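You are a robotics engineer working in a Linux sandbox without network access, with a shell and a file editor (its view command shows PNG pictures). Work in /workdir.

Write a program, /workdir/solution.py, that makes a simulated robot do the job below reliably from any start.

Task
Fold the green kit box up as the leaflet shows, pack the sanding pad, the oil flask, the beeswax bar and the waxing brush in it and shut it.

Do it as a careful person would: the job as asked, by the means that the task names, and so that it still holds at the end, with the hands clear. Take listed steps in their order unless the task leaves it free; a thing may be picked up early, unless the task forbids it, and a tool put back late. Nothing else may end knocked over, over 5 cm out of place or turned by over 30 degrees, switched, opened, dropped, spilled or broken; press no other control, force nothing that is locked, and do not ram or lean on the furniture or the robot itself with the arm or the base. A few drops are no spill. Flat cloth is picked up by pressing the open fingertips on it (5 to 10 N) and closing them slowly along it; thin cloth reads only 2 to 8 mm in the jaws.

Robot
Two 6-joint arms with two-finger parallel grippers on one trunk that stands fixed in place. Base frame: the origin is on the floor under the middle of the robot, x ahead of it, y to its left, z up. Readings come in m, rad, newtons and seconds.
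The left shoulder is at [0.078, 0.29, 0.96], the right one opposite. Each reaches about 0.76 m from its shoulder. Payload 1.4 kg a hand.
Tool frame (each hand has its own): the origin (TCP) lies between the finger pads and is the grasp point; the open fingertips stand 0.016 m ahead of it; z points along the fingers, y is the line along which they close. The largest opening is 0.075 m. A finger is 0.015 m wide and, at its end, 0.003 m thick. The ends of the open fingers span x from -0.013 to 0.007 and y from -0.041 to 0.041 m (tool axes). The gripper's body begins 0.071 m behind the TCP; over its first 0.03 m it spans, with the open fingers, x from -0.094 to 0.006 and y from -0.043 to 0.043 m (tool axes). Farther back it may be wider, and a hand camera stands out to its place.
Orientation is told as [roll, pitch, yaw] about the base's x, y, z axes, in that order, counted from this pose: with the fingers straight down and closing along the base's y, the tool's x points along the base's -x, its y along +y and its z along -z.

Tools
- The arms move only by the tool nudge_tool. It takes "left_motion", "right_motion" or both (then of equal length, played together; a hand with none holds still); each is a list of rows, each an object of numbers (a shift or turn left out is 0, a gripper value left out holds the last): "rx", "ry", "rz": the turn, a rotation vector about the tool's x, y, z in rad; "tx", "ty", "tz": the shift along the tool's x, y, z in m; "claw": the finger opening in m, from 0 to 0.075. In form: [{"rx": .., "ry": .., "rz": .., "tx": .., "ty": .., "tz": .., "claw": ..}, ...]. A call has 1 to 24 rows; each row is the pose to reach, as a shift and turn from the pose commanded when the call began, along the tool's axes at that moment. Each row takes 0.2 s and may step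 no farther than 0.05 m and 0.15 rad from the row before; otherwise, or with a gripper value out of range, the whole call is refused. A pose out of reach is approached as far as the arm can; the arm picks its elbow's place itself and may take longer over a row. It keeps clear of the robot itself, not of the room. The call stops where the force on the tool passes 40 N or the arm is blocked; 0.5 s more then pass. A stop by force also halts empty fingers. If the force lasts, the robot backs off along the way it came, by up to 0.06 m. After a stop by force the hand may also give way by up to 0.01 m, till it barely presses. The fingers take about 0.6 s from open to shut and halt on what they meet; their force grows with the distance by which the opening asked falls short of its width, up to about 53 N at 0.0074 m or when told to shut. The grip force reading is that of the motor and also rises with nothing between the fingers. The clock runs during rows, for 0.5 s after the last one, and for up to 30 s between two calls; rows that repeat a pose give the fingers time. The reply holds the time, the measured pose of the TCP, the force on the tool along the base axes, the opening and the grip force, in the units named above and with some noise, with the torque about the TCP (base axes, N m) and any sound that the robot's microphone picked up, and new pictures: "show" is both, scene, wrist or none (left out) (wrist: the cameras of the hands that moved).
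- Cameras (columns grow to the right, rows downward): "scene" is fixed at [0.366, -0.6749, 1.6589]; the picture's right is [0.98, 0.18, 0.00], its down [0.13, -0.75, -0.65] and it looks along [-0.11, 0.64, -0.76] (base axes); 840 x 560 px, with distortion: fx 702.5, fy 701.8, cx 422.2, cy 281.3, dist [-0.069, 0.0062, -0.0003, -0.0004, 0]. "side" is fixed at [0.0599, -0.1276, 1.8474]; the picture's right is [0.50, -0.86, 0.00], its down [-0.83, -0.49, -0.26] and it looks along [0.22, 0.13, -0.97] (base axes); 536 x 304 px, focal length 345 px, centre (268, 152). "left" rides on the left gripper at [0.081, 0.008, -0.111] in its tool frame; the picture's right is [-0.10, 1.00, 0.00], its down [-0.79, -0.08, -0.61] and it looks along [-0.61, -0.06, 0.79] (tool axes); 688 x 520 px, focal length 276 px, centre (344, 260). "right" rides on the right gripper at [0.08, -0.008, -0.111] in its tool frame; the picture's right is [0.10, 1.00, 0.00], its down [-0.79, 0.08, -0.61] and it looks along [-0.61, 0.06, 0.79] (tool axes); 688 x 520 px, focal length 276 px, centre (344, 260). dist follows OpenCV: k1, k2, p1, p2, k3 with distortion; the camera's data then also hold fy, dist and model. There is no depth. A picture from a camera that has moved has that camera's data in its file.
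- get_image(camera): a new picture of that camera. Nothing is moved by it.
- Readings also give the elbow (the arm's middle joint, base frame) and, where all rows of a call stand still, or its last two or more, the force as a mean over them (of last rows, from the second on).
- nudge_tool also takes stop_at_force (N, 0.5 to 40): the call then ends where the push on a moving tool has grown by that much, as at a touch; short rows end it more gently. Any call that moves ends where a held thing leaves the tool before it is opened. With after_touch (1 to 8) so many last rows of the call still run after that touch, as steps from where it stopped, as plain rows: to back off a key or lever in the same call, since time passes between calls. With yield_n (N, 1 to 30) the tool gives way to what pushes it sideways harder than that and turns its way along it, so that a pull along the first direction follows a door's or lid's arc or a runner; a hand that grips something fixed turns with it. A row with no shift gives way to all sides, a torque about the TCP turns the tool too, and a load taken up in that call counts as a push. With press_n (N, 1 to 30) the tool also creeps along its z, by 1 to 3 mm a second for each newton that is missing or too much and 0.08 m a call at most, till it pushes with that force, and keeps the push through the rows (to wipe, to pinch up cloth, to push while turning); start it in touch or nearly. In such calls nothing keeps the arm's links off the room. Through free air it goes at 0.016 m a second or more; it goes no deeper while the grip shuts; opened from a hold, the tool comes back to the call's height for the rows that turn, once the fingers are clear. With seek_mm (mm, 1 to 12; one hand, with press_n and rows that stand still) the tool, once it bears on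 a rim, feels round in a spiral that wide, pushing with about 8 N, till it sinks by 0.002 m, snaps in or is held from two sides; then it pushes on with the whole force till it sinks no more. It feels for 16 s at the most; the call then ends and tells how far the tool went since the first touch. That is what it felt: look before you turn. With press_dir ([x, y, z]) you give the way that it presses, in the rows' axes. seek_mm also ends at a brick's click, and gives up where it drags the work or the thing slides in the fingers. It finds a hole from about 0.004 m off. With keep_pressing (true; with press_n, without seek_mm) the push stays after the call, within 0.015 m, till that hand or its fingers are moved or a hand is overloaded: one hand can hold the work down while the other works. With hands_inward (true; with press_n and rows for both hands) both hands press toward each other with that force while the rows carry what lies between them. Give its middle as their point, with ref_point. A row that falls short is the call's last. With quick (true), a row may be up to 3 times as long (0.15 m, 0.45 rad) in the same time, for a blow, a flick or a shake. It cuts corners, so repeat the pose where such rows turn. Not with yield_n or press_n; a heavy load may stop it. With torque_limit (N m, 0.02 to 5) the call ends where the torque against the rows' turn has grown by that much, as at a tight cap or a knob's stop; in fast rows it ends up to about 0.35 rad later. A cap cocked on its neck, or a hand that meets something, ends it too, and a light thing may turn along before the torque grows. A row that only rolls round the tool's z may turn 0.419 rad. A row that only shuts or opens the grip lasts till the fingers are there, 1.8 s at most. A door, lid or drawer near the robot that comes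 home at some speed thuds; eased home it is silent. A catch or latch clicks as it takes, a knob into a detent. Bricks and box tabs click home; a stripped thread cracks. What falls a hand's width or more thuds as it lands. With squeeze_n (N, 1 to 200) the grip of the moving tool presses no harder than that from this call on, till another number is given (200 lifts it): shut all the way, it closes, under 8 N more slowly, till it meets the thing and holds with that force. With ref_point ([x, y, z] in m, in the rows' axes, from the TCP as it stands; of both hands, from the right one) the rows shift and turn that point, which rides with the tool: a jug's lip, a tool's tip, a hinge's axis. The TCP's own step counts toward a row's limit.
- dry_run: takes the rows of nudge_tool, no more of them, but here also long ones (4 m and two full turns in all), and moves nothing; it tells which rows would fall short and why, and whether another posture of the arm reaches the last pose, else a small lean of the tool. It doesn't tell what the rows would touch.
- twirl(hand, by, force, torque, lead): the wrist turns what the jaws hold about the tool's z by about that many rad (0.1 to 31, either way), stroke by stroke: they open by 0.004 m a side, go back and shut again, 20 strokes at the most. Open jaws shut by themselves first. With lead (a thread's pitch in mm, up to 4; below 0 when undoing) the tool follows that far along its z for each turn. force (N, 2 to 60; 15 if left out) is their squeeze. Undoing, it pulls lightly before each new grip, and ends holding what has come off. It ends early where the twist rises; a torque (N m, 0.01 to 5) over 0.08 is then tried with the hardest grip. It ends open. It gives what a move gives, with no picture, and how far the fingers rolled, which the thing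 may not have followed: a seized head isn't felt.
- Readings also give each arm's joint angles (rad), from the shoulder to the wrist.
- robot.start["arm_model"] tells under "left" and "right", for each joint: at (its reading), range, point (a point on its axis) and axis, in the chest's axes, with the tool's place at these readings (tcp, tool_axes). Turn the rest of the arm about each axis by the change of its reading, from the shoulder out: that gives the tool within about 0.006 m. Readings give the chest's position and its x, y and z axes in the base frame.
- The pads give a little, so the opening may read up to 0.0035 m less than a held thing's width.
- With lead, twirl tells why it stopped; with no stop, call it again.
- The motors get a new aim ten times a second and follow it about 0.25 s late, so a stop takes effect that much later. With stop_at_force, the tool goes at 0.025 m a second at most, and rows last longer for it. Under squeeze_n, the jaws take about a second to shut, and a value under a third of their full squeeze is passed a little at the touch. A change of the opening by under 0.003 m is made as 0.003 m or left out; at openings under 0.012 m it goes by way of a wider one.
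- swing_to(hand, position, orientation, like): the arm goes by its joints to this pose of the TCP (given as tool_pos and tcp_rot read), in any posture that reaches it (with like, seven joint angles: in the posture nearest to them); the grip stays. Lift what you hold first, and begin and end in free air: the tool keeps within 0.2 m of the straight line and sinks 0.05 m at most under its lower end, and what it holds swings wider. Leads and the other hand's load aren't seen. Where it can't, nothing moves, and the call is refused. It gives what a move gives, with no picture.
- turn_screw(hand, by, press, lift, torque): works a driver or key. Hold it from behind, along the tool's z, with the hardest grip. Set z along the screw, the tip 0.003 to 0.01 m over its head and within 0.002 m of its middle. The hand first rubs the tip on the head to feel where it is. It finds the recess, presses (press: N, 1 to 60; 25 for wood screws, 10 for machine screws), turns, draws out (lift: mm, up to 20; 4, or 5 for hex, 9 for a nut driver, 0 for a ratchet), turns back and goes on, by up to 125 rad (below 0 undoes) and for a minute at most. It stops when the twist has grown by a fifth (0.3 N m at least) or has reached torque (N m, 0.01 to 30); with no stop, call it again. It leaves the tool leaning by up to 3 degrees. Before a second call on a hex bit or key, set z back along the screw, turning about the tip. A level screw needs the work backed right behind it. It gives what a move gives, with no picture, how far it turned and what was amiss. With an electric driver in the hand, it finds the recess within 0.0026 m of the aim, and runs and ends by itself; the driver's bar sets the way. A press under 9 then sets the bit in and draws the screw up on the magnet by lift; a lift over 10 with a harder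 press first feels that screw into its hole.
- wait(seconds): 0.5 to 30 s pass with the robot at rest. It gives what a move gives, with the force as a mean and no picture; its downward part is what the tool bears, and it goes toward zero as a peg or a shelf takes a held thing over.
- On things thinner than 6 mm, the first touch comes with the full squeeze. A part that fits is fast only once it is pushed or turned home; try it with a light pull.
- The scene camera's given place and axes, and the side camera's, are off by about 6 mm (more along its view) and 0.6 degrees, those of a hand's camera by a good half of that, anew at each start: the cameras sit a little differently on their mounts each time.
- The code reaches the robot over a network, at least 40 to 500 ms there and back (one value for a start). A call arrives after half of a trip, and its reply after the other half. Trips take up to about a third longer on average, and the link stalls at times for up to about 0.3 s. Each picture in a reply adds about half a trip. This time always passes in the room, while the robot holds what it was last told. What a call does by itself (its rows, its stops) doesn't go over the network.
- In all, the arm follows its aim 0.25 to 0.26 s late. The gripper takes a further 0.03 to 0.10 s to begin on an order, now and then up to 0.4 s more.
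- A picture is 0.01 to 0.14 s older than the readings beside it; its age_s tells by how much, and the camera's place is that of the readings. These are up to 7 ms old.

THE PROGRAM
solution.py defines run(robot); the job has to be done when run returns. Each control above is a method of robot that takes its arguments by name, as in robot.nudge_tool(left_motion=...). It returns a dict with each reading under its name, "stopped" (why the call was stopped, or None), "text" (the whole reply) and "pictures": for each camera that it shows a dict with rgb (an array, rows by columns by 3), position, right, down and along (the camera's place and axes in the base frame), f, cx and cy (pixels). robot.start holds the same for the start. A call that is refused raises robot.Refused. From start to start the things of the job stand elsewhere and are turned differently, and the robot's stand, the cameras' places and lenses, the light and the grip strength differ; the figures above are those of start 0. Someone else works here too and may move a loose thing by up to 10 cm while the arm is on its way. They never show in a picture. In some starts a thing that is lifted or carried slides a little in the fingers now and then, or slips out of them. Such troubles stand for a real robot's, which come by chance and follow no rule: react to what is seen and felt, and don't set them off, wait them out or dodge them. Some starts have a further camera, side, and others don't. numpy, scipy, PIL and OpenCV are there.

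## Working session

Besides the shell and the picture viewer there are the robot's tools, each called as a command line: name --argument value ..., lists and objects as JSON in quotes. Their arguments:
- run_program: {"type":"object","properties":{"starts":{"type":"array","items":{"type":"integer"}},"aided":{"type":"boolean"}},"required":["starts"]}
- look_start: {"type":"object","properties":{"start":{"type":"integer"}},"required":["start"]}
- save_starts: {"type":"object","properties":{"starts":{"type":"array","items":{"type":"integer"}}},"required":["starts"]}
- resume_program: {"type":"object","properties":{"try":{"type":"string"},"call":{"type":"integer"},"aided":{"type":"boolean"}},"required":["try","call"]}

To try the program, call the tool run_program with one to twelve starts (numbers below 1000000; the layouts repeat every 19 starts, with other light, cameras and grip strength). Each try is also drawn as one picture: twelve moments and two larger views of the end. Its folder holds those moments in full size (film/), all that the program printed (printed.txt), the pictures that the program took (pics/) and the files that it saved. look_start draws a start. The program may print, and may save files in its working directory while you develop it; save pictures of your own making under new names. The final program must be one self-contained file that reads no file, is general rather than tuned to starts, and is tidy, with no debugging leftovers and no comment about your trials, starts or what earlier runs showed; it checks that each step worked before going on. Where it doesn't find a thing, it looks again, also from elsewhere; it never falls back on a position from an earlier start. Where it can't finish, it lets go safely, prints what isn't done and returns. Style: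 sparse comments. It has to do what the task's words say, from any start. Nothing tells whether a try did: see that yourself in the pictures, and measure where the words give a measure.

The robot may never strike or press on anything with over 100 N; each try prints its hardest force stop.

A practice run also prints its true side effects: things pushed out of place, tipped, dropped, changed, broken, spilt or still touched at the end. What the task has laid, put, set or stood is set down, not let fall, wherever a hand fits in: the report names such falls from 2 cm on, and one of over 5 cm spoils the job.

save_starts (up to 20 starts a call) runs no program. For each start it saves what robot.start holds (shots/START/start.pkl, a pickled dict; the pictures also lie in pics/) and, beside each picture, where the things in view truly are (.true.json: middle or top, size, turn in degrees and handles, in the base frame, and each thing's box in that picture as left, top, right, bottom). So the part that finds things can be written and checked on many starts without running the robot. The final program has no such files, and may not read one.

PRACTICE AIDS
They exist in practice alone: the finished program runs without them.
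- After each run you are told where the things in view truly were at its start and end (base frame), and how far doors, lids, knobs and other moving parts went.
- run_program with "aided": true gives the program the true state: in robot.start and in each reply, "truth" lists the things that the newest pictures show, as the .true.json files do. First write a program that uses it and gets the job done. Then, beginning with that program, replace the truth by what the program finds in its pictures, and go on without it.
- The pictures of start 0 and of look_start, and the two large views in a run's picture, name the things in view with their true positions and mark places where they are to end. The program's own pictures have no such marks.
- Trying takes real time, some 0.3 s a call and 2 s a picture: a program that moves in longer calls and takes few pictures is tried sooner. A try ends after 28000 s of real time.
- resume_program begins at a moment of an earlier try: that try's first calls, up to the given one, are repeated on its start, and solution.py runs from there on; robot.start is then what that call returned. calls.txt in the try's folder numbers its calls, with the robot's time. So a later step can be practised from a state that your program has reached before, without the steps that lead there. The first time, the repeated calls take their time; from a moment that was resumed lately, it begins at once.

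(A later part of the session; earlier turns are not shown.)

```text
start 79: the program ran to its end; ended at 1774 s after 970 calls; force stops 1, the hardest at 40 N; side effects: none; picture: runs/052_start79/film.png
truly, at the start (base frame, m): green kit box middle [0.442, 0.1, 0.741], turned 171.0 degrees; sanding pad middle [0.408, -0.318, 0.749], turned -165.0 degrees; green kit box inside top [0.442, 0.098, 0.743], turned 171.0 degrees; oil flask middle [0.565, -0.262, 0.749], turned -95.0 degrees; beeswax bar middle [0.713, -0.293, 0.749], turned -4.0 degrees; waxing brush middle [0.376, -0.245, 0.749], turned -156.0 degrees; green kit box right back ear middle [0.309, 0.021, 0.741], turned to 0.0 degrees (shut 90.0, open 0.0); green kit box right side middle [0.325, 0.119, 0.741], turned to -0.0 degrees (shut 90.0, open 0.0); green kit box right lid wing middle [0.304, -0.079, 0.741], turned to 0.0 degrees (shut 90.0, open 0.0); green kit box lid flap middle [0.395, -0.183, 0.741], turned to 0.0 degrees (shut 90.0, open 0.0); green kit box back wall middle [0.426, 0.001, 0.741], turned to -0.0 degrees (shut 90.0, open 0.0); green kit box right front ear middle [0.342, 0.218, 0.741], turned to -0.0 degrees (shut 90.0, open 0.0); green kit box lid middle [0.41, -0.094, 0.741], turned to 0.0 degrees (shut 90.0, open 0.0); green kit box front wall middle [0.459, 0.199, 0.741], turned to -0.0 degrees (shut 90.0, open 0.0); green kit box left lid wing middle [0.515, -0.114, 0.741], turned to 0.0 degrees (shut 90.0, open 0.0); green kit box wall top middle [0.463, 0.229, 0.741], turned to -0.0 degrees (shut 90.0, open 0.0)
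truly, at the end (base frame, m): green kit box inside top [0.428, 0.147, 0.743], turned 179.0 degrees; green kit box right lid wing middle [0.341, 0.146, 0.771], turned to 89.8 degrees (shut 90.0, open 0.0); green kit box right side middle [0.336, 0.151, 0.768], turned to 89.7 degrees (shut 90.0, open 0.0); green kit box lid middle [0.428, 0.142, 0.791], turned to 94.9 degrees (shut 90.0, open 0.0); green kit box back wall middle [0.426, 0.074, 0.768], turned to 87.8 degrees (shut 90.0, open 0.0); green kit box wall top middle [0.43, 0.22, 0.795], turned to 82.1 degrees (shut 90.0, open 0.0); green kit box lid flap middle [0.429, 0.212, 0.766], turned to 84.6 degrees (shut 90.0, open 0.0); green kit box inner wall middle [0.429, 0.216, 0.769], turned to 97.3 degrees (shut 90.0, open 0.0); green kit box front wall middle [0.43, 0.223, 0.768], turned to 89.5 degrees (shut 90.0, open 0.0); green kit box left side middle [0.519, 0.146, 0.768], turned to 89.7 degrees (shut 90.0, open 0.0); duster middle [0.477, 0.471, 0.759], its own corners [[0.452, 0.508, 0.741], [0.437, 0.419, 0.741], [0.508, 0.457, 0.741], [0.573, 0.507, 0.748]], 21% lying open; leaflet middle [0.789, 0.018, 0.873], turned -90.0 degrees
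truly, parts that move: green kit box right back ear turns from 90 (shut) to 0 (open) degrees: 0 at the start, -17.3 to 162.6 on the way, 89.7 at the end; green kit box right side turns from 90 (shut) to 0 (open) degrees: -0 at the start, -0 to 142.8 on the way, 89.7 at the end; green kit box right lid wing turns from 90 (shut) to 0 (open) degrees: 0 at the start, 0 to 161.6 on the way, 89.8 at the end; green kit box lid flap turns from 90 (shut) to 0 (open) degrees: 0 at the start, -10.7 to 110.2 on the way, 84.6 at the end; green kit box back wall turns from 90 (shut) to 0 (open) degrees: -0 at the start, -0.6 to 90.5 on the way, 87.8 at the end; green kit box right front ear turns from 90 (shut) to 0 (open) degrees: -0 at the start, -17.3 to 161.4 on the way, 89.6 at the end; green kit box lid turns from 90 (shut) to 0 (open) degrees: 0 at the start, -1.3 to 94.9 on the way, 94.9 at the end; green kit box front wall turns from 90 (shut) to 0 (open) degrees: -0 at the start, -0.1 to 90.5 on the way, 89.5 at the end

start 81: the program ran to its end; ended at 1479 s after 895 calls; force stops 1, the hardest at 40 N; side effects: none; picture: runs/052_start81/film.png
truly, at the start (base frame, m): green kit box middle [0.353, 0.142, 0.741], turned -154.0 degrees; sanding pad middle [0.322, -0.219, 0.749], turned -75.0 degrees; green kit box inside top [0.353, 0.14, 0.743], turned -154.0 degrees; oil flask middle [0.504, -0.224, 0.749], turned 3.0 degrees; beeswax bar middle [0.629, -0.2, 0.749], turned 66.0 degrees; waxing brush middle [0.276, -0.141, 0.749], turned -10.0 degrees; green kit box right lid wing middle [0.345, -0.084, 0.741], turned to 0.0 degrees (shut 90.0, open 0.0); green kit box right side middle [0.247, 0.09, 0.741], turned to -0.0 degrees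 (shut 90.0, open 0.0); green kit box lid flap middle [0.479, -0.116, 0.741], turned to 0.0 degrees (shut 90.0, open 0.0); green kit box right back ear middle [0.291, 0.0, 0.741], turned to 0.0 degrees (shut 90.0, open 0.0); green kit box lid middle [0.439, -0.034, 0.741], turned to -0.0 degrees (shut 90.0, open 0.0); green kit box right front ear middle [0.203, 0.18, 0.741], turned to -0.0 degrees (shut 90.0, open 0.0); green kit box back wall middle [0.397, 0.052, 0.741], turned to -0.0 degrees (shut 90.0, open 0.0); green kit box front wall middle [0.308, 0.232, 0.741], turned to -0.0 degrees (shut 90.0, open 0.0); green kit box wall top middle [0.295, 0.259, 0.741], turned to -0.0 degrees (shut 90.0, open 0.0); green kit box inner wall middle [0.282, 0.286, 0.741], turned to -0.0 degrees (shut 90.0, open 0.0)
truly, at the end (base frame, m): green kit box inside top [0.414, 0.169, 0.743], turned 179.0 degrees; green kit box right lid wing middle [0.327, 0.166, 0.771], turned to 89.5 degrees (shut 90.0, open 0.0); green kit box right side middle [0.322, 0.171, 0.768], turned to 89.7 degrees (shut 90.0, open 0.0); green kit box lid middle [0.414, 0.163, 0.791], turned to 94.9 degrees (shut 90.0, open 0.0); green kit box back wall middle [0.413, 0.095, 0.768], turned to 87.8 degrees (shut 90.0, open 0.0); green kit box wall top middle [0.415, 0.241, 0.795], turned to 83.7 degrees (shut 90.0, open 0.0); green kit box lid flap middle [0.414, 0.233, 0.766], turned to 84.8 degrees (shut 90.0, open 0.0); green kit box inner wall middle [0.414, 0.238, 0.769], turned to 95.5 degrees (shut 90.0, open 0.0); green kit box front wall middle [0.415, 0.245, 0.768], turned to 89.5 degrees (shut 90.0, open 0.0); green kit box left side middle [0.505, 0.17, 0.768], turned to 89.7 degrees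 (shut 90.0, open 0.0); leaflet middle [0.688, 0.134, 0.873], turned -92.0 degrees; duster middle [0.377, 0.521, 0.759], its own corners [[0.352, 0.558, 0.741], [0.337, 0.469, 0.741], [0.408, 0.507, 0.741], [0.473, 0.557, 0.748]], 21% lying open
truly, parts that move: green kit box right lid wing turns from 90 (shut) to 0 (open) degrees: 0 at the start, 0 to 165.2 on the way, 89.5 at the end; green kit box right side turns from 90 (shut) to 0 (open) degrees: -0 at the start, -0 to 142.7 on the way, 89.7 at the end; green kit box lid flap turns from 90 (shut) to 0 (open) degrees: 0 at the start, -10.7 to 105.2 on the way, 84.8 at the end; green kit box right back ear turns from 90 (shut) to 0 (open) degrees: 0 at the start, -16.5 to 162.9 on the way, 89.7 at the end; green kit box lid turns from 90 (shut) to 0 (open) degrees: -0 at the start, -0.6 to 94.9 on the way, 94.9 at the end; green kit box right front ear turns from 90 (shut) to 0 (open) degrees: -0 at the start, -16.5 to 161 on the way, 89.6 at the end; green kit box back wall turns from 90 (shut) to 0 (open) degrees: -0 at the start, -1.7 to 90.5 on the way, 87.8 at the end; green kit box front wall turns from 90 (shut) to 0 (open) degrees: -0 at the start, -0.1 to 90.6 on the way, 89.5 at the end

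start 83: the program ran to its end; ended at 1459 s after 935 calls; force stops 0; side effects: none; picture: runs/052_start83/film.png
truly, at the start (base frame, m): green kit box middle [0.386, 0.179, 0.741], turned 151.0 degrees; sanding pad middle [0.377, -0.147, 0.749], turned 83.0 degrees; green kit box inside top [0.385, 0.178, 0.743], turned 151.0 degrees; oil flask middle [0.529, -0.164, 0.749], turned -71.0 degrees; beeswax bar middle [0.598, -0.224, 0.749], turned 81.0 degrees; waxing brush middle [0.298, -0.181, 0.749], turned 121.0 degrees; green kit box right back ear middle [0.235, 0.149, 0.741], turned to 0.0 degrees (shut 90.0, open 0.0); green kit box back wall middle [0.338, 0.091, 0.741], turned to -0.0 degrees (shut 90.0, open 0.0); green kit box right lid wing middle [0.196, 0.056, 0.741], turned to 0.0 degrees (shut 90.0, open 0.0); green kit box lid flap middle [0.247, -0.072, 0.741], turned to 0.0 degrees (shut 90.0, open 0.0); green kit box lid middle [0.291, 0.007, 0.741], turned to -0.0 degrees (shut 90.0, open 0.0); green kit box right side middle [0.283, 0.236, 0.741], turned to 0.0 degrees (shut 90.0, open 0.0); green kit box left lid wing middle [0.384, -0.047, 0.741], turned to 0.0 degrees (shut 90.0, open 0.0); green kit box left back ear middle [0.441, 0.035, 0.741], turned to 0.0 degrees (shut 90.0, open 0.0); green kit box right front ear middle [0.331, 0.324, 0.741], turned to -0.0 degrees (shut 90.0, open 0.0); green kit box left side middle [0.49, 0.122, 0.741], turned to -0.0 degrees (shut 90.0, open 0.0)
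truly, at the end (base frame, m): green kit box right lid wing middle [0.316, 0.149, 0.771], turned to 90.2 degrees (shut 90.0, open 0.0); green kit box right side middle [0.311, 0.154, 0.768], turned to 89.7 degrees (shut 90.0, open 0.0); green kit box lid middle [0.403, 0.148, 0.791], turned to 94.7 degrees (shut 90.0, open 0.0); green kit box back wall middle [0.403, 0.08, 0.768], turned to 87.8 degrees (shut 90.0, open 0.0); green kit box wall top middle [0.402, 0.226, 0.795], turned to 84.8 degrees (shut 90.0, open 0.0); green kit box lid flap middle [0.402, 0.218, 0.766], turned to 85.1 degrees (shut 90.0, open 0.0); green kit box inner wall middle [0.402, 0.222, 0.769], turned to 94.4 degrees (shut 90.0, open 0.0); green kit box front wall middle [0.402, 0.229, 0.768], turned to 89.5 degrees (shut 90.0, open 0.0); green kit box left side middle [0.494, 0.156, 0.768], turned to 89.7 degrees (shut 90.0, open 0.0); leaflet middle [0.691, 0.068, 0.873], turned -90.0 degrees; duster middle [0.377, 0.521, 0.759], its own corners [[0.352, 0.558, 0.741], [0.337, 0.469, 0.741], [0.408, 0.507, 0.741], [0.473, 0.557, 0.748]], 21% lying open
truly, parts that move: green kit box right back ear turns from 90 (shut) to 0 (open) degrees: 0 at the start, -6.5 to 162.3 on the way, 89.5 at the end; green kit box back wall turns from 90 (shut) to 0 (open) degrees: -0 at the start, -1.7 to 90.5 on the way, 87.8 at the end; green kit box right lid wing turns from 90 (shut) to 0 (open) degrees: 0 at the start, 0 to 166.5 on the way, 90.2 at the end; green kit box lid flap turns from 90 (shut) to 0 (open) degrees: 0 at the start, -7.9 to 122.3 on the way, 85.1 at the end; green kit box lid turns from 90 (shut) to 0 (open) degrees: -0 at the start, -0.7 to 94.8 on the way, 94.7 at the end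; green kit box right side turns from 90 (shut) to 0 (open) degrees: 0 at the start, 0 to 137.6 on the way, 89.7 at the end; green kit box left lid wing turns from 90 (shut) to 0 (open) degrees: 0 at the start, 0 to 171 on the way, 91.5 at the end; green kit box left back ear turns from 90 (shut) to 0 (open) degrees: 0 at the start, -15.2 to 155.7 on the way, 89.1 at the end

start 86: the program ran to its end; ended at 1411 s after 806 calls; force stops 1, the hardest at 49 N; side effects: none; picture: runs/052_start86/film.png
truly, at the start (base frame, m): green kit box middle [0.452, 0.103, 0.741], turned 163.0 degrees; sanding pad middle [0.745, -0.289, 0.749], turned 90.0 degrees; green kit box inside top [0.452, 0.102, 0.743], turned 163.0 degrees; oil flask middle [0.515, -0.231, 0.749], turned 73.0 degrees; beeswax bar middle [0.407, -0.293, 0.749], turned -66.0 degrees; waxing brush middle [0.59, -0.304, 0.749], turned 106.0 degrees; green kit box right back ear middle [0.31, 0.043, 0.741], turned to 0.0 degrees (shut 90.0, open 0.0); green kit box right lid wing middle [0.29, -0.055, 0.741], turned to 0.0 degrees (shut 90.0, open 0.0); green kit box right side middle [0.34, 0.139, 0.741], turned to -0.0 degrees (shut 90.0, open 0.0); green kit box back wall middle [0.422, 0.007, 0.741], turned to -0.0 degrees (shut 90.0, open 0.0); green kit box lid middle [0.393, -0.084, 0.741], turned to 0.0 degrees (shut 90.0, open 0.0); green kit box lid flap middle [0.366, -0.171, 0.741], turned to 0.0 degrees (shut 90.0, open 0.0); green kit box right front ear middle [0.37, 0.234, 0.741], turned to -0.0 degrees (shut 90.0, open 0.0); green kit box left lid wing middle [0.495, -0.119, 0.741], turned to 0.0 degrees (shut 90.0, open 0.0); green kit box left back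 ear middle [0.535, -0.027, 0.741], turned to 0.0 degrees (shut 90.0, open 0.0); green kit box front wall middle [0.483, 0.2, 0.741], turned to -0.0 degrees (shut 90.0, open 0.0)
truly, at the end (base frame, m): green kit box middle [0.405, 0.125, 0.741], turned 179.0 degrees; green kit box inside top [0.405, 0.123, 0.743], turned 179.0 degrees; green kit box right lid wing middle [0.318, 0.121, 0.771], turned to 89.3 degrees (shut 90.0, open 0.0); green kit box right side middle [0.314, 0.126, 0.768], turned to 89.7 degrees (shut 90.0, open 0.0); green kit box lid middle [0.405, 0.118, 0.791], turned to 94.9 degrees (shut 90.0, open 0.0); green kit box back wall middle [0.404, 0.05, 0.768], turned to 87.8 degrees (shut 90.0, open 0.0); green kit box wall top middle [0.406, 0.196, 0.795], turned to 83.5 degrees (shut 90.0, open 0.0); green kit box lid flap middle [0.406, 0.188, 0.766], turned to 84.8 degrees (shut 90.0, open 0.0); green kit box inner wall middle [0.406, 0.192, 0.769], turned to 95.7 degrees (shut 90.0, open 0.0); green kit box front wall middle [0.406, 0.199, 0.768], turned to 89.5 degrees (shut 90.0, open 0.0); green kit box left side middle [0.497, 0.124, 0.768], turned to 89.7 degrees (shut 90.0, open 0.0); duster middle [0.427, 0.421, 0.759], its own corners [[0.402, 0.458, 0.741], [0.387, 0.369, 0.741], [0.458, 0.407, 0.741], [0.523, 0.457, 0.748]], 21% lying open; leaflet middle [0.683, -0.057, 0.873], turned -71.0 degrees
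truly, parts that move: green kit box right back ear turns from 90 (shut) to 0 (open) degrees: 0 at the start, -27.9 to 162.1 on the way, 89.7 at the end; green kit box right lid wing turns from 90 (shut) to 0 (open) degrees: 0 at the start, 0 to 164.4 on the way, 89.3 at the end; green kit box right side turns from 90 (shut) to 0 (open) degrees: -0 at the start, -0 to 147 on the way, 89.7 at the end; green kit box back wall turns from 90 (shut) to 0 (open) degrees: -0 at the start, -0.8 to 90.5 on the way, 87.8 at the end; green kit box lid turns from 90 (shut) to 0 (open) degrees: 0 at the start, -0.2 to 94.9 on the way, 94.9 at the end; green kit box lid flap turns from 90 (shut) to 0 (open) degrees: 0 at the start, -3.3 to 105.9 on the way, 84.8 at the end; green kit box right front ear turns from 90 (shut) to 0 (open) degrees: -0 at the start, -27.9 to 162.9 on the way, 89.6 at the end; green kit box left lid wing turns from 90 (shut) to 0 (open) degrees: 0 at the start, 0 to 157 on the way, 88.1 at the end

start 88: the program ran to its end; ended at 1464 s after 935 calls; force stops 2, the hardest at 50 N; side effects: none; picture: runs/052_start88/film.png
truly, at the start (base frame, m): green kit box middle [0.417, 0.144, 0.741], turned 175.0 degrees; sanding pad middle [0.405, -0.269, 0.749], turned 57.0 degrees; green kit box inside top [0.417, 0.142, 0.743], turned 175.0 degrees; oil flask middle [0.307, -0.324, 0.749], turned 175.0 degrees; beeswax bar middle [0.564, -0.27, 0.749], turned 62.0 degrees; waxing brush middle [0.255, -0.159, 0.749], turned -23.0 degrees; green kit box right back ear middle [0.291, 0.055, 0.741], turned to 0.0 degrees (shut 90.0, open 0.0); green kit box right lid wing middle [0.292, -0.045, 0.741], turned to 0.0 degrees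 (shut 90.0, open 0.0); green kit box right side middle [0.3, 0.155, 0.741], turned to -0.0 degrees (shut 90.0, open 0.0); green kit box lid flap middle [0.391, -0.142, 0.741], turned to 0.0 degrees (shut 90.0, open 0.0); green kit box back wall middle [0.408, 0.044, 0.741], turned to -0.0 degrees (shut 90.0, open 0.0); green kit box lid middle [0.399, -0.052, 0.741], turned to 0.0 degrees (shut 90.0, open 0.0); green kit box right front ear middle [0.309, 0.254, 0.741], turned to -0.0 degrees (shut 90.0, open 0.0); green kit box left lid wing middle [0.506, -0.065, 0.741], turned to 0.0 degrees (shut 90.0, open 0.0); green kit box front wall middle [0.427, 0.244, 0.741], turned to -0.0 degrees (shut 90.0, open 0.0); green kit box left back ear middle [0.526, 0.033, 0.741], turned to 0.0 degrees (shut 90.0, open 0.0)
truly, at the end (base frame, m): green kit box inside top [0.416, 0.14, 0.743], turned -180.0 degrees; green kit box right lid wing middle [0.328, 0.136, 0.771], turned to 89.0 degrees (shut 90.0, open 0.0); green kit box right side middle [0.324, 0.141, 0.768], turned to 89.7 degrees (shut 90.0, open 0.0); green kit box lid middle [0.416, 0.135, 0.791], turned to 95.0 degrees (shut 90.0, open 0.0); green kit box back wall middle [0.416, 0.067, 0.768], turned to 87.8 degrees (shut 90.0, open 0.0); green kit box wall top middle [0.415, 0.213, 0.795], turned to 82.1 degrees (shut 90.0, open 0.0); green kit box lid flap middle [0.415, 0.204, 0.766], turned to 84.8 degrees (shut 90.0, open 0.0); green kit box inner wall middle [0.415, 0.209, 0.769], turned to 97.0 degrees (shut 90.0, open 0.0); green kit box front wall middle [0.415, 0.216, 0.768], turned to 89.5 degrees (shut 90.0, open 0.0); green kit box left lid wing middle [0.503, 0.138, 0.771], turned to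 88.1 degrees (shut 90.0, open 0.0); green kit box left side middle [0.507, 0.142, 0.768], turned to 89.7 degrees (shut 90.0, open 0.0); leaflet middle [0.688, 0.058, 0.873], turned -92.0 degrees; duster middle [0.377, 0.471, 0.759], its own corners [[0.352, 0.508, 0.741], [0.337, 0.419, 0.741], [0.408, 0.457, 0.741], [0.473, 0.507, 0.748]], 21% lying open
truly, parts that move: green kit box right back ear turns from 90 (shut) to 0 (open) degrees: 0 at the start, -18.3 to 162.7 on the way, 89.6 at the end; green kit box right lid wing turns from 90 (shut) to 0 (open) degrees: 0 at the start, 0 to 164.5 on the way, 89 at the end; green kit box right side turns from 90 (shut) to 0 (open) degrees: -0 at the start, -0 to 143.4 on the way, 89.7 at the end; green kit box lid flap turns from 90 (shut) to 0 (open) degrees: 0 at the start, -9.9 to 114 on the way, 84.8 at the end; green kit box back wall turns from 90 (shut) to 0 (open) degrees: -0 at the start, -0.5 to 90.5 on the way, 87.8 at the end; green kit box lid turns from 90 (shut) to 0 (open) degrees: 0 at the start, -0.7 to 95 on the way, 95 at the end; green kit box right front ear turns from 90 (shut) to 0 (open) degrees: -0 at the start, -18.4 to 162 on the way, 89.6 at the end; green kit box left lid wing turns from 90 (shut) to 0 (open) degrees: 0 at the start, 0 to 163.3 on the way, 88.1 at the end

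start 90: the program ran to its end; ended at 1250 s after 811 calls; force stops 2, the hardest at 40 N; side effects: none; picture: runs/052_start90/film.png
truly, at the start (base frame, m): green kit box middle [0.389, 0.133, 0.741], turned -178.0 degrees; sanding pad middle [0.551, -0.244, 0.749], turned -70.0 degrees; green kit box inside top [0.39, 0.132, 0.743], turned -178.0 degrees; oil flask middle [0.466, -0.258, 0.749], turned -137.0 degrees; beeswax bar middle [0.347, -0.259, 0.749], turned -166.0 degrees; waxing brush middle [0.252, -0.252, 0.749], turned -46.0 degrees; green kit box right back ear middle [0.276, 0.028, 0.741], turned to 0.0 degrees (shut 90.0, open 0.0); green kit box right side middle [0.271, 0.128, 0.741], turned to -0.0 degrees (shut 90.0, open 0.0); green kit box right lid wing middle [0.291, -0.071, 0.741], turned to 0.0 degrees (shut 90.0, open 0.0); green kit box back wall middle [0.394, 0.033, 0.741], turned to -0.0 degrees (shut 90.0, open 0.0); green kit box lid middle [0.398, -0.063, 0.741], turned to 0.0 degrees (shut 90.0, open 0.0); green kit box right front ear middle [0.267, 0.228, 0.741], turned to -0.0 degrees (shut 90.0, open 0.0); green kit box front wall middle [0.385, 0.234, 0.741], turned to -0.0 degrees (shut 90.0, open 0.0); green kit box lid flap middle [0.401, -0.154, 0.741], turned to 0.0 degrees (shut 90.0, open 0.0); green kit box left back ear middle [0.511, 0.038, 0.741], turned to 0.0 degrees (shut 90.0, open 0.0); green kit box left lid wing middle [0.505, -0.062, 0.741], turned to 0.0 degrees (shut 90.0, open 0.0)
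truly, at the end (base frame, m): green kit box lid middle [0.411, 0.133, 0.791], turned to 95.0 degrees (shut 90.0, open 0.0); green kit box right lid wing middle [0.324, 0.129, 0.771], turned to 88.7 degrees (shut 90.0, open 0.0); green kit box right side middle [0.319, 0.134, 0.768], turned to 89.7 degrees (shut 90.0, open 0.0); green kit box wall top middle [0.405, 0.211, 0.795], turned to 86.4 degrees (shut 90.0, open 0.0); green kit box inner wall middle [0.406, 0.207, 0.769], turned to 92.9 degrees (shut 90.0, open 0.0); green kit box lid flap middle [0.406, 0.203, 0.766], turned to 84.8 degrees (shut 90.0, open 0.0); green kit box back wall middle [0.416, 0.065, 0.768], turned to 87.8 degrees (shut 90.0, open 0.0); green kit box front wall middle [0.405, 0.214, 0.768], turned to 89.5 degrees (shut 90.0, open 0.0); green kit box left side middle [0.502, 0.147, 0.768], turned to 89.7 degrees (shut 90.0, open 0.0); leaflet middle [0.695, 0.04, 0.873], turned -89.0 degrees; duster middle [0.377, 0.471, 0.759], its own corners [[0.352, 0.508, 0.741], [0.337, 0.419, 0.741], [0.408, 0.457, 0.741], [0.473, 0.507, 0.748]], 21% lying open; tray middle [0.58, 0.47, 0.754], turned -90.0 degrees
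truly, parts that move: green kit box right back ear turns from 90 (shut) to 0 (open) degrees: 0 at the start, -8.8 to 162.6 on the way, 89.7 at the end; green kit box right side turns from 90 (shut) to 0 (open) degrees: -0 at the start, -0 to 138.8 on the way, 89.7 at the end; green kit box right lid wing turns from 90 (shut) to 0 (open) degrees: 0 at the start, 0 to 165.9 on the way, 88.7 at the end; green kit box back wall turns from 90 (shut) to 0 (open) degrees: -0 at the start, -0.2 to 90.5 on the way, 87.8 at the end; green kit box lid turns from 90 (shut) to 0 (open) degrees: 0 at the start, -0.2 to 95 on the way, 95 at the end; green kit box right front ear turns from 90 (shut) to 0 (open) degrees: -0 at the start, -8.8 to 161.3 on the way, 89.6 at the end; green kit box front wall turns from 90 (shut) to 0 (open) degrees: -0 at the start, -0.2 to 90.6 on the way, 89.5 at the end; green kit box lid flap turns from 90 (shut) to 0 (open) degrees: 0 at the start, 0 to 101.5 on the way, 84.8 at the end

start 92: the program ran to its end; ended at 2012 s after 1076 calls; force stops 0; side effects: none; picture: runs/052_start92/film.png
truly, at the start (base frame, m): green kit box middle [0.344, 0.096, 0.741], turned 163.0 degrees; sanding pad middle [0.392, -0.228, 0.749], turned 89.0 degrees; green kit box inside top [0.344, 0.095, 0.743], turned 163.0 degrees; oil flask middle [0.488, -0.267, 0.749], turned -106.0 degrees; beeswax bar middle [0.492, -0.154, 0.749], turned 177.0 degrees; waxing brush middle [0.274, -0.25, 0.749], turned -110.0 degrees; green kit box back wall middle [0.315, 0.0, 0.741], turned to -0.0 degrees (shut 90.0, open 0.0); green kit box right back ear middle [0.202, 0.035, 0.741], turned to 0.0 degrees (shut 90.0, open 0.0); green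 kit box right side middle [0.231, 0.131, 0.741], turned to -0.0 degrees (shut 90.0, open 0.0); green kit box lid flap middle [0.261, -0.178, 0.741], turned to 0.0 degrees (shut 90.0, open 0.0); green kit box right lid wing middle [0.184, -0.063, 0.741], turned to 0.0 degrees (shut 90.0, open 0.0); green kit box lid middle [0.287, -0.091, 0.741], turned to -0.0 degrees (shut 90.0, open 0.0); green kit box left lid wing middle [0.389, -0.126, 0.741], turned to 0.0 degrees (shut 90.0, open 0.0); green kit box right front ear middle [0.261, 0.226, 0.741], turned to -0.0 degrees (shut 90.0, open 0.0); green kit box front wall middle [0.374, 0.193, 0.741], turned to -0.0 degrees (shut 90.0, open 0.0); green kit box left back ear middle [0.428, -0.034, 0.741], turned to 0.0 degrees (shut 90.0, open 0.0)
truly, at the end (base frame, m): green kit box middle [0.388, 0.187, 0.741], turned -180.0 degrees; green kit box inside top [0.388, 0.185, 0.743], turned -180.0 degrees; green kit box right lid wing middle [0.302, 0.182, 0.772], turned to 94.4 degrees (shut 90.0, open 0.0); green kit box right side middle [0.296, 0.187, 0.768], turned to 89.6 degrees (shut 90.0, open 0.0); green kit box lid middle [0.388, 0.18, 0.792], turned to 94.3 degrees (shut 90.0, open 0.0); green kit box back wall middle [0.388, 0.112, 0.768], turned to 87.8 degrees (shut 90.0, open 0.0); green kit box wall top middle [0.388, 0.258, 0.795], turned to 81.2 degrees (shut 90.0, open 0.0); green kit box lid flap middle [0.388, 0.25, 0.767], turned to 85.4 degrees (shut 90.0, open 0.0); green kit box inner wall middle [0.388, 0.254, 0.769], turned to 98.0 degrees (shut 90.0, open 0.0); green kit box front wall middle [0.388, 0.261, 0.768], turned to 89.5 degrees (shut 90.0, open 0.0); green kit box left side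 middle [0.48, 0.188, 0.768], turned to 89.6 degrees (shut 90.0, open 0.0); duster middle [0.377, 0.471, 0.759], its own corners [[0.352, 0.508, 0.741], [0.337, 0.419, 0.741], [0.408, 0.457, 0.741], [0.473, 0.507, 0.748]], 21% lying open; leaflet middle [0.692, 0.02, 0.873], turned -90.0 degrees
truly, parts that move: green kit box back wall turns from 90 (shut) to 0 (open) degrees: -0 at the start, -0.5 to 90.5 on the way, 87.8 at the end; green kit box right back ear turns from 90 (shut) to 0 (open) degrees: 0 at the start, -8.3 to 159.1 on the way, 89.8 at the end; green kit box right side turns from 90 (shut) to 0 (open) degrees: -0 at the start, -0 to 138.7 on the way, 89.6 at the end; green kit box lid flap turns from 90 (shut) to 0 (open) degrees: 0 at the start, 0 to 107.8 on the way, 85.4 at the end; green kit box right lid wing turns from 90 (shut) to 0 (open) degrees: 0 at the start, 0 to 171.6 on the way, 94.4 at the end; green kit box lid turns from 90 (shut) to 0 (open) degrees: -0 at the start, -2.1 to 94.3 on the way, 94.3 at the end; green kit box left lid wing turns from 90 (shut) to 0 (open) degrees: 0 at the start, 0 to 168.3 on the way, 92.4 at the end; green kit box right front ear turns from 90 (shut) to 0 (open) degrees: -0 at the start, -8.3 to 162.1 on the way, 89.6 at the end

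start 93: the program ran to its end; ended at 986 s after 541 calls; force stops 0; side effects: none; picture: runs/052_start93/film.png
truly, at the start (base frame, m): green kit box middle [0.462, 0.049, 0.741], turned -7.0 degrees; sanding pad middle [0.49, -0.223, 0.749], turned 42.0 degrees; green kit box inside top [0.462, 0.051, 0.743], turned -7.0 degrees; oil flask middle [0.62, -0.249, 0.749], turned 171.0 degrees; beeswax bar middle [0.394, -0.246, 0.749], turned -167.0 degrees; waxing brush middle [0.358, -0.162, 0.749], turned 48.0 degrees; green kit box left side middle [0.345, 0.063, 0.741], turned to -0.0 degrees (shut 90.0, open 0.0); green kit box left front ear middle [0.333, -0.036, 0.741], turned to -0.0 degrees (shut 90.0, open 0.0); green kit box inner wall middle [0.443, -0.11, 0.741], turned to -0.0 degrees (shut 90.0, open 0.0); green kit box left back ear middle [0.357, 0.163, 0.741], turned to 0.0 degrees (shut 90.0, open 0.0); green kit box wall top middle [0.446, -0.081, 0.741], turned to -0.0 degrees (shut 90.0, open 0.0); green kit box front wall middle [0.45, -0.051, 0.741], turned to -0.0 degrees (shut 90.0, open 0.0); green kit box back wall middle [0.474, 0.149, 0.741], turned to -0.0 degrees (shut 90.0, open 0.0); green kit box left lid wing middle [0.38, 0.26, 0.741], turned to 0.0 degrees (shut 90.0, open 0.0); green kit box right front ear middle [0.567, -0.064, 0.741], turned to -0.0 degrees (shut 90.0, open 0.0); green kit box lid middle [0.486, 0.244, 0.741], turned to 0.0 degrees (shut 90.0, open 0.0)
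truly, at the end (base frame, m): green kit box middle [0.443, 0.151, 0.741], turned -45.0 degrees; sanding pad middle [0.49, -0.223, 0.749], turned 42.0 degrees; green kit box inside top [0.445, 0.153, 0.743], turned -45.0 degrees; oil flask middle [0.62, -0.249, 0.749], turned 171.0 degrees; beeswax bar middle [0.394, -0.246, 0.749], turned -167.0 degrees; waxing brush middle [0.358, -0.162, 0.749], turned 48.0 degrees; green kit box inner wall middle [0.374, 0.081, 0.816], turned to 51.1 degrees (shut 90.0, open 0.0); green kit box left side middle [0.374, 0.221, 0.767], turned to 74.8 degrees (shut 90.0, open 0.0); green kit box left front ear middle [0.342, 0.149, 0.775], turned to 84.3 degrees (shut 90.0, open 0.0); green kit box wall top middle [0.369, 0.077, 0.788], turned to 1.4 degrees (shut 90.0, open 0.0); green kit box front wall middle [0.381, 0.088, 0.764], turned to 56.1 degrees (shut 90.0, open 0.0); green kit box right front ear middle [0.44, 0.049, 0.775], turned to 82.2 degrees (shut 90.0, open 0.0); green kit box left back ear middle [0.442, 0.294, 0.766], turned to -7.7 degrees (shut 90.0, open 0.0); green kit box right side middle [0.513, 0.082, 0.767], turned to 74.9 degrees (shut 90.0, open 0.0); green kit box back wall middle [0.515, 0.223, 0.742], turned to 0.1 degrees (shut 90.0, open 0.0); green kit box right back ear middle [0.586, 0.15, 0.766], turned to -7.6 degrees (shut 90.0, open 0.0)
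truly, parts that move: green kit box left side turns from 90 (shut) to 0 (open) degrees: -0 at the start, -0 to 146.4 on the way, 74.8 at the end; green kit box left front ear turns from 90 (shut) to 0 (open) degrees: -0 at the start, -26.4 to 161.3 on the way, 84.3 at the end; green kit box inner wall turns from 90 (shut) to 0 (open) degrees: -0 at the start, -0.2 to 88.2 on the way, 51.1 at the end; green kit box left back ear turns from 90 (shut) to 0 (open) degrees: 0 at the start, -26.4 to 0.1 on the way, -7.7 at the end; green kit box wall top turns from 90 (shut) to 0 (open) degrees: -0 at the start, -1.5 to 13.4 on the way, 1.4 at the end; green kit box front wall turns from 90 (shut) to 0 (open) degrees: -0 at the start, -0.1 to 98.2 on the way, 56.1 at the end; green kit box back wall turns from 90 (shut) to 0 (open) degrees: -0 at the start, -2.7 to 1.4 on the way, 0.1 at the end; green kit box left lid wing turns from 90 (shut) to 0 (open) degrees: 0 at the start, 0 to 0.2 on the way, 0.1 at the end
TROUBLE could not fold the front wall

start 94: the program ran to its end; ended at 1752 s after 1154 calls; force stops 3, the hardest at 41 N; side effects: none; picture: runs/052_start94/film.png
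truly, at the start (base frame, m): green kit box middle [0.353, 0.135, 0.741], turned -164.0 degrees; sanding pad middle [0.382, -0.239, 0.749], turned 23.0 degrees; green kit box inside top [0.354, 0.134, 0.743], turned -164.0 degrees; oil flask middle [0.61, -0.293, 0.749], turned -24.0 degrees; beeswax bar middle [0.48, -0.213, 0.749], turned 20.0 degrees; waxing brush middle [0.276, -0.253, 0.749], turned -136.0 degrees; green kit box right back ear middle [0.268, 0.006, 0.742], turned to 0.0 degrees (shut 90.0, open 0.0); green kit box right lid wing middle [0.307, -0.086, 0.741], turned to 0.0 degrees (shut 90.0, open 0.0); green kit box right side middle [0.24, 0.102, 0.741], turned to 0.0 degrees (shut 90.0, open 0.0); green kit box back wall middle [0.382, 0.039, 0.741], turned to -0.0 degrees (shut 90.0, open 0.0); green kit box lid middle [0.409, -0.053, 0.741], turned to -0.0 degrees (shut 90.0, open 0.0); green kit box lid flap middle [0.435, -0.14, 0.741], turned to 0.0 degrees (shut 90.0, open 0.0); green kit box right front ear middle [0.212, 0.198, 0.741], turned to 0.0 degrees (shut 90.0, open 0.0); green kit box front wall middle [0.325, 0.232, 0.741], turned to -0.0 degrees (shut 90.0, open 0.0); green kit box left back ear middle [0.495, 0.073, 0.742], turned to 0.0 degrees (shut 90.0, open 0.0); green kit box left lid wing middle [0.512, -0.026, 0.741], turned to 0.0 degrees (shut 90.0, open 0.0)
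truly, at the end (base frame, m): green kit box middle [0.402, 0.182, 0.741], turned -176.0 degrees; green kit box lid middle [0.403, 0.17, 0.816], turned to 76.0 degrees (shut 90.0, open 0.0); green kit box right lid wing middle [0.315, 0.173, 0.798], turned to 87.5 degrees (shut 90.0, open 0.0); green kit box lid flap middle [0.398, 0.242, 0.816], turned to 90.9 degrees (shut 90.0, open 0.0); green kit box right side middle [0.311, 0.175, 0.768], turned to 89.1 degrees (shut 90.0, open 0.0); green kit box right back ear middle [0.345, 0.107, 0.768], turned to 89.3 degrees (shut 90.0, open 0.0); green kit box wall top middle [0.397, 0.253, 0.795], turned to 88.2 degrees (shut 90.0, open 0.0); green kit box back wall middle [0.408, 0.106, 0.768], turned to 85.9 degrees (shut 90.0, open 0.0); green kit box inner wall middle [0.398, 0.249, 0.769], turned to 91.0 degrees (shut 90.0, open 0.0); green kit box front wall middle [0.397, 0.256, 0.768], turned to 89.4 degrees (shut 90.0, open 0.0); green kit box left lid wing middle [0.488, 0.185, 0.798], turned to 92.9 degrees (shut 90.0, open 0.0); green kit box left back ear middle [0.47, 0.116, 0.768], turned to 89.3 degrees (shut 90.0, open 0.0); green kit box left side middle [0.494, 0.188, 0.768], turned to 89.1 degrees (shut 90.0, open 0.0); leaflet middle [0.649, 0.056, 0.873], turned -90.0 degrees; duster middle [0.327, 0.471, 0.759], its own corners [[0.302, 0.508, 0.741], [0.287, 0.419, 0.741], [0.358, 0.457, 0.741], [0.423, 0.507, 0.748]], 21% lying open; tray middle [0.53, 0.47, 0.754], turned -90.0 degrees
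truly, parts that move: green kit box right back ear turns from 90 (shut) to 0 (open) degrees: 0 at the start, -30.5 to 161.8 on the way, 89.3 at the end; green kit box right lid wing turns from 90 (shut) to 0 (open) degrees: 0 at the start, 0 to 164.8 on the way, 87.5 at the end; green kit box right side turns from 90 (shut) to 0 (open) degrees: 0 at the start, 0 to 147.8 on the way, 89.1 at the end; green kit box back wall turns from 90 (shut) to 0 (open) degrees: -0 at the start, -0.8 to 90.5 on the way, 85.9 at the end; green kit box lid turns from 90 (shut) to 0 (open) degrees: -0 at the start, -0.2 to 89.6 on the way, 76 at the end; green kit box lid flap turns from 90 (shut) to 0 (open) degrees: 0 at the start, -4.8 to 105.9 on the way, 90.9 at the end; green kit box right front ear turns from 90 (shut) to 0 (open) degrees: 0 at the start, -30.5 to 159.6 on the way, 89.6 at the end; green kit box front wall turns from 90 (shut) to 0 (open) degrees: -0 at the start, -0.1 to 90.5 on the way, 89.4 at the end
TROUBLE could not shut the lid
```

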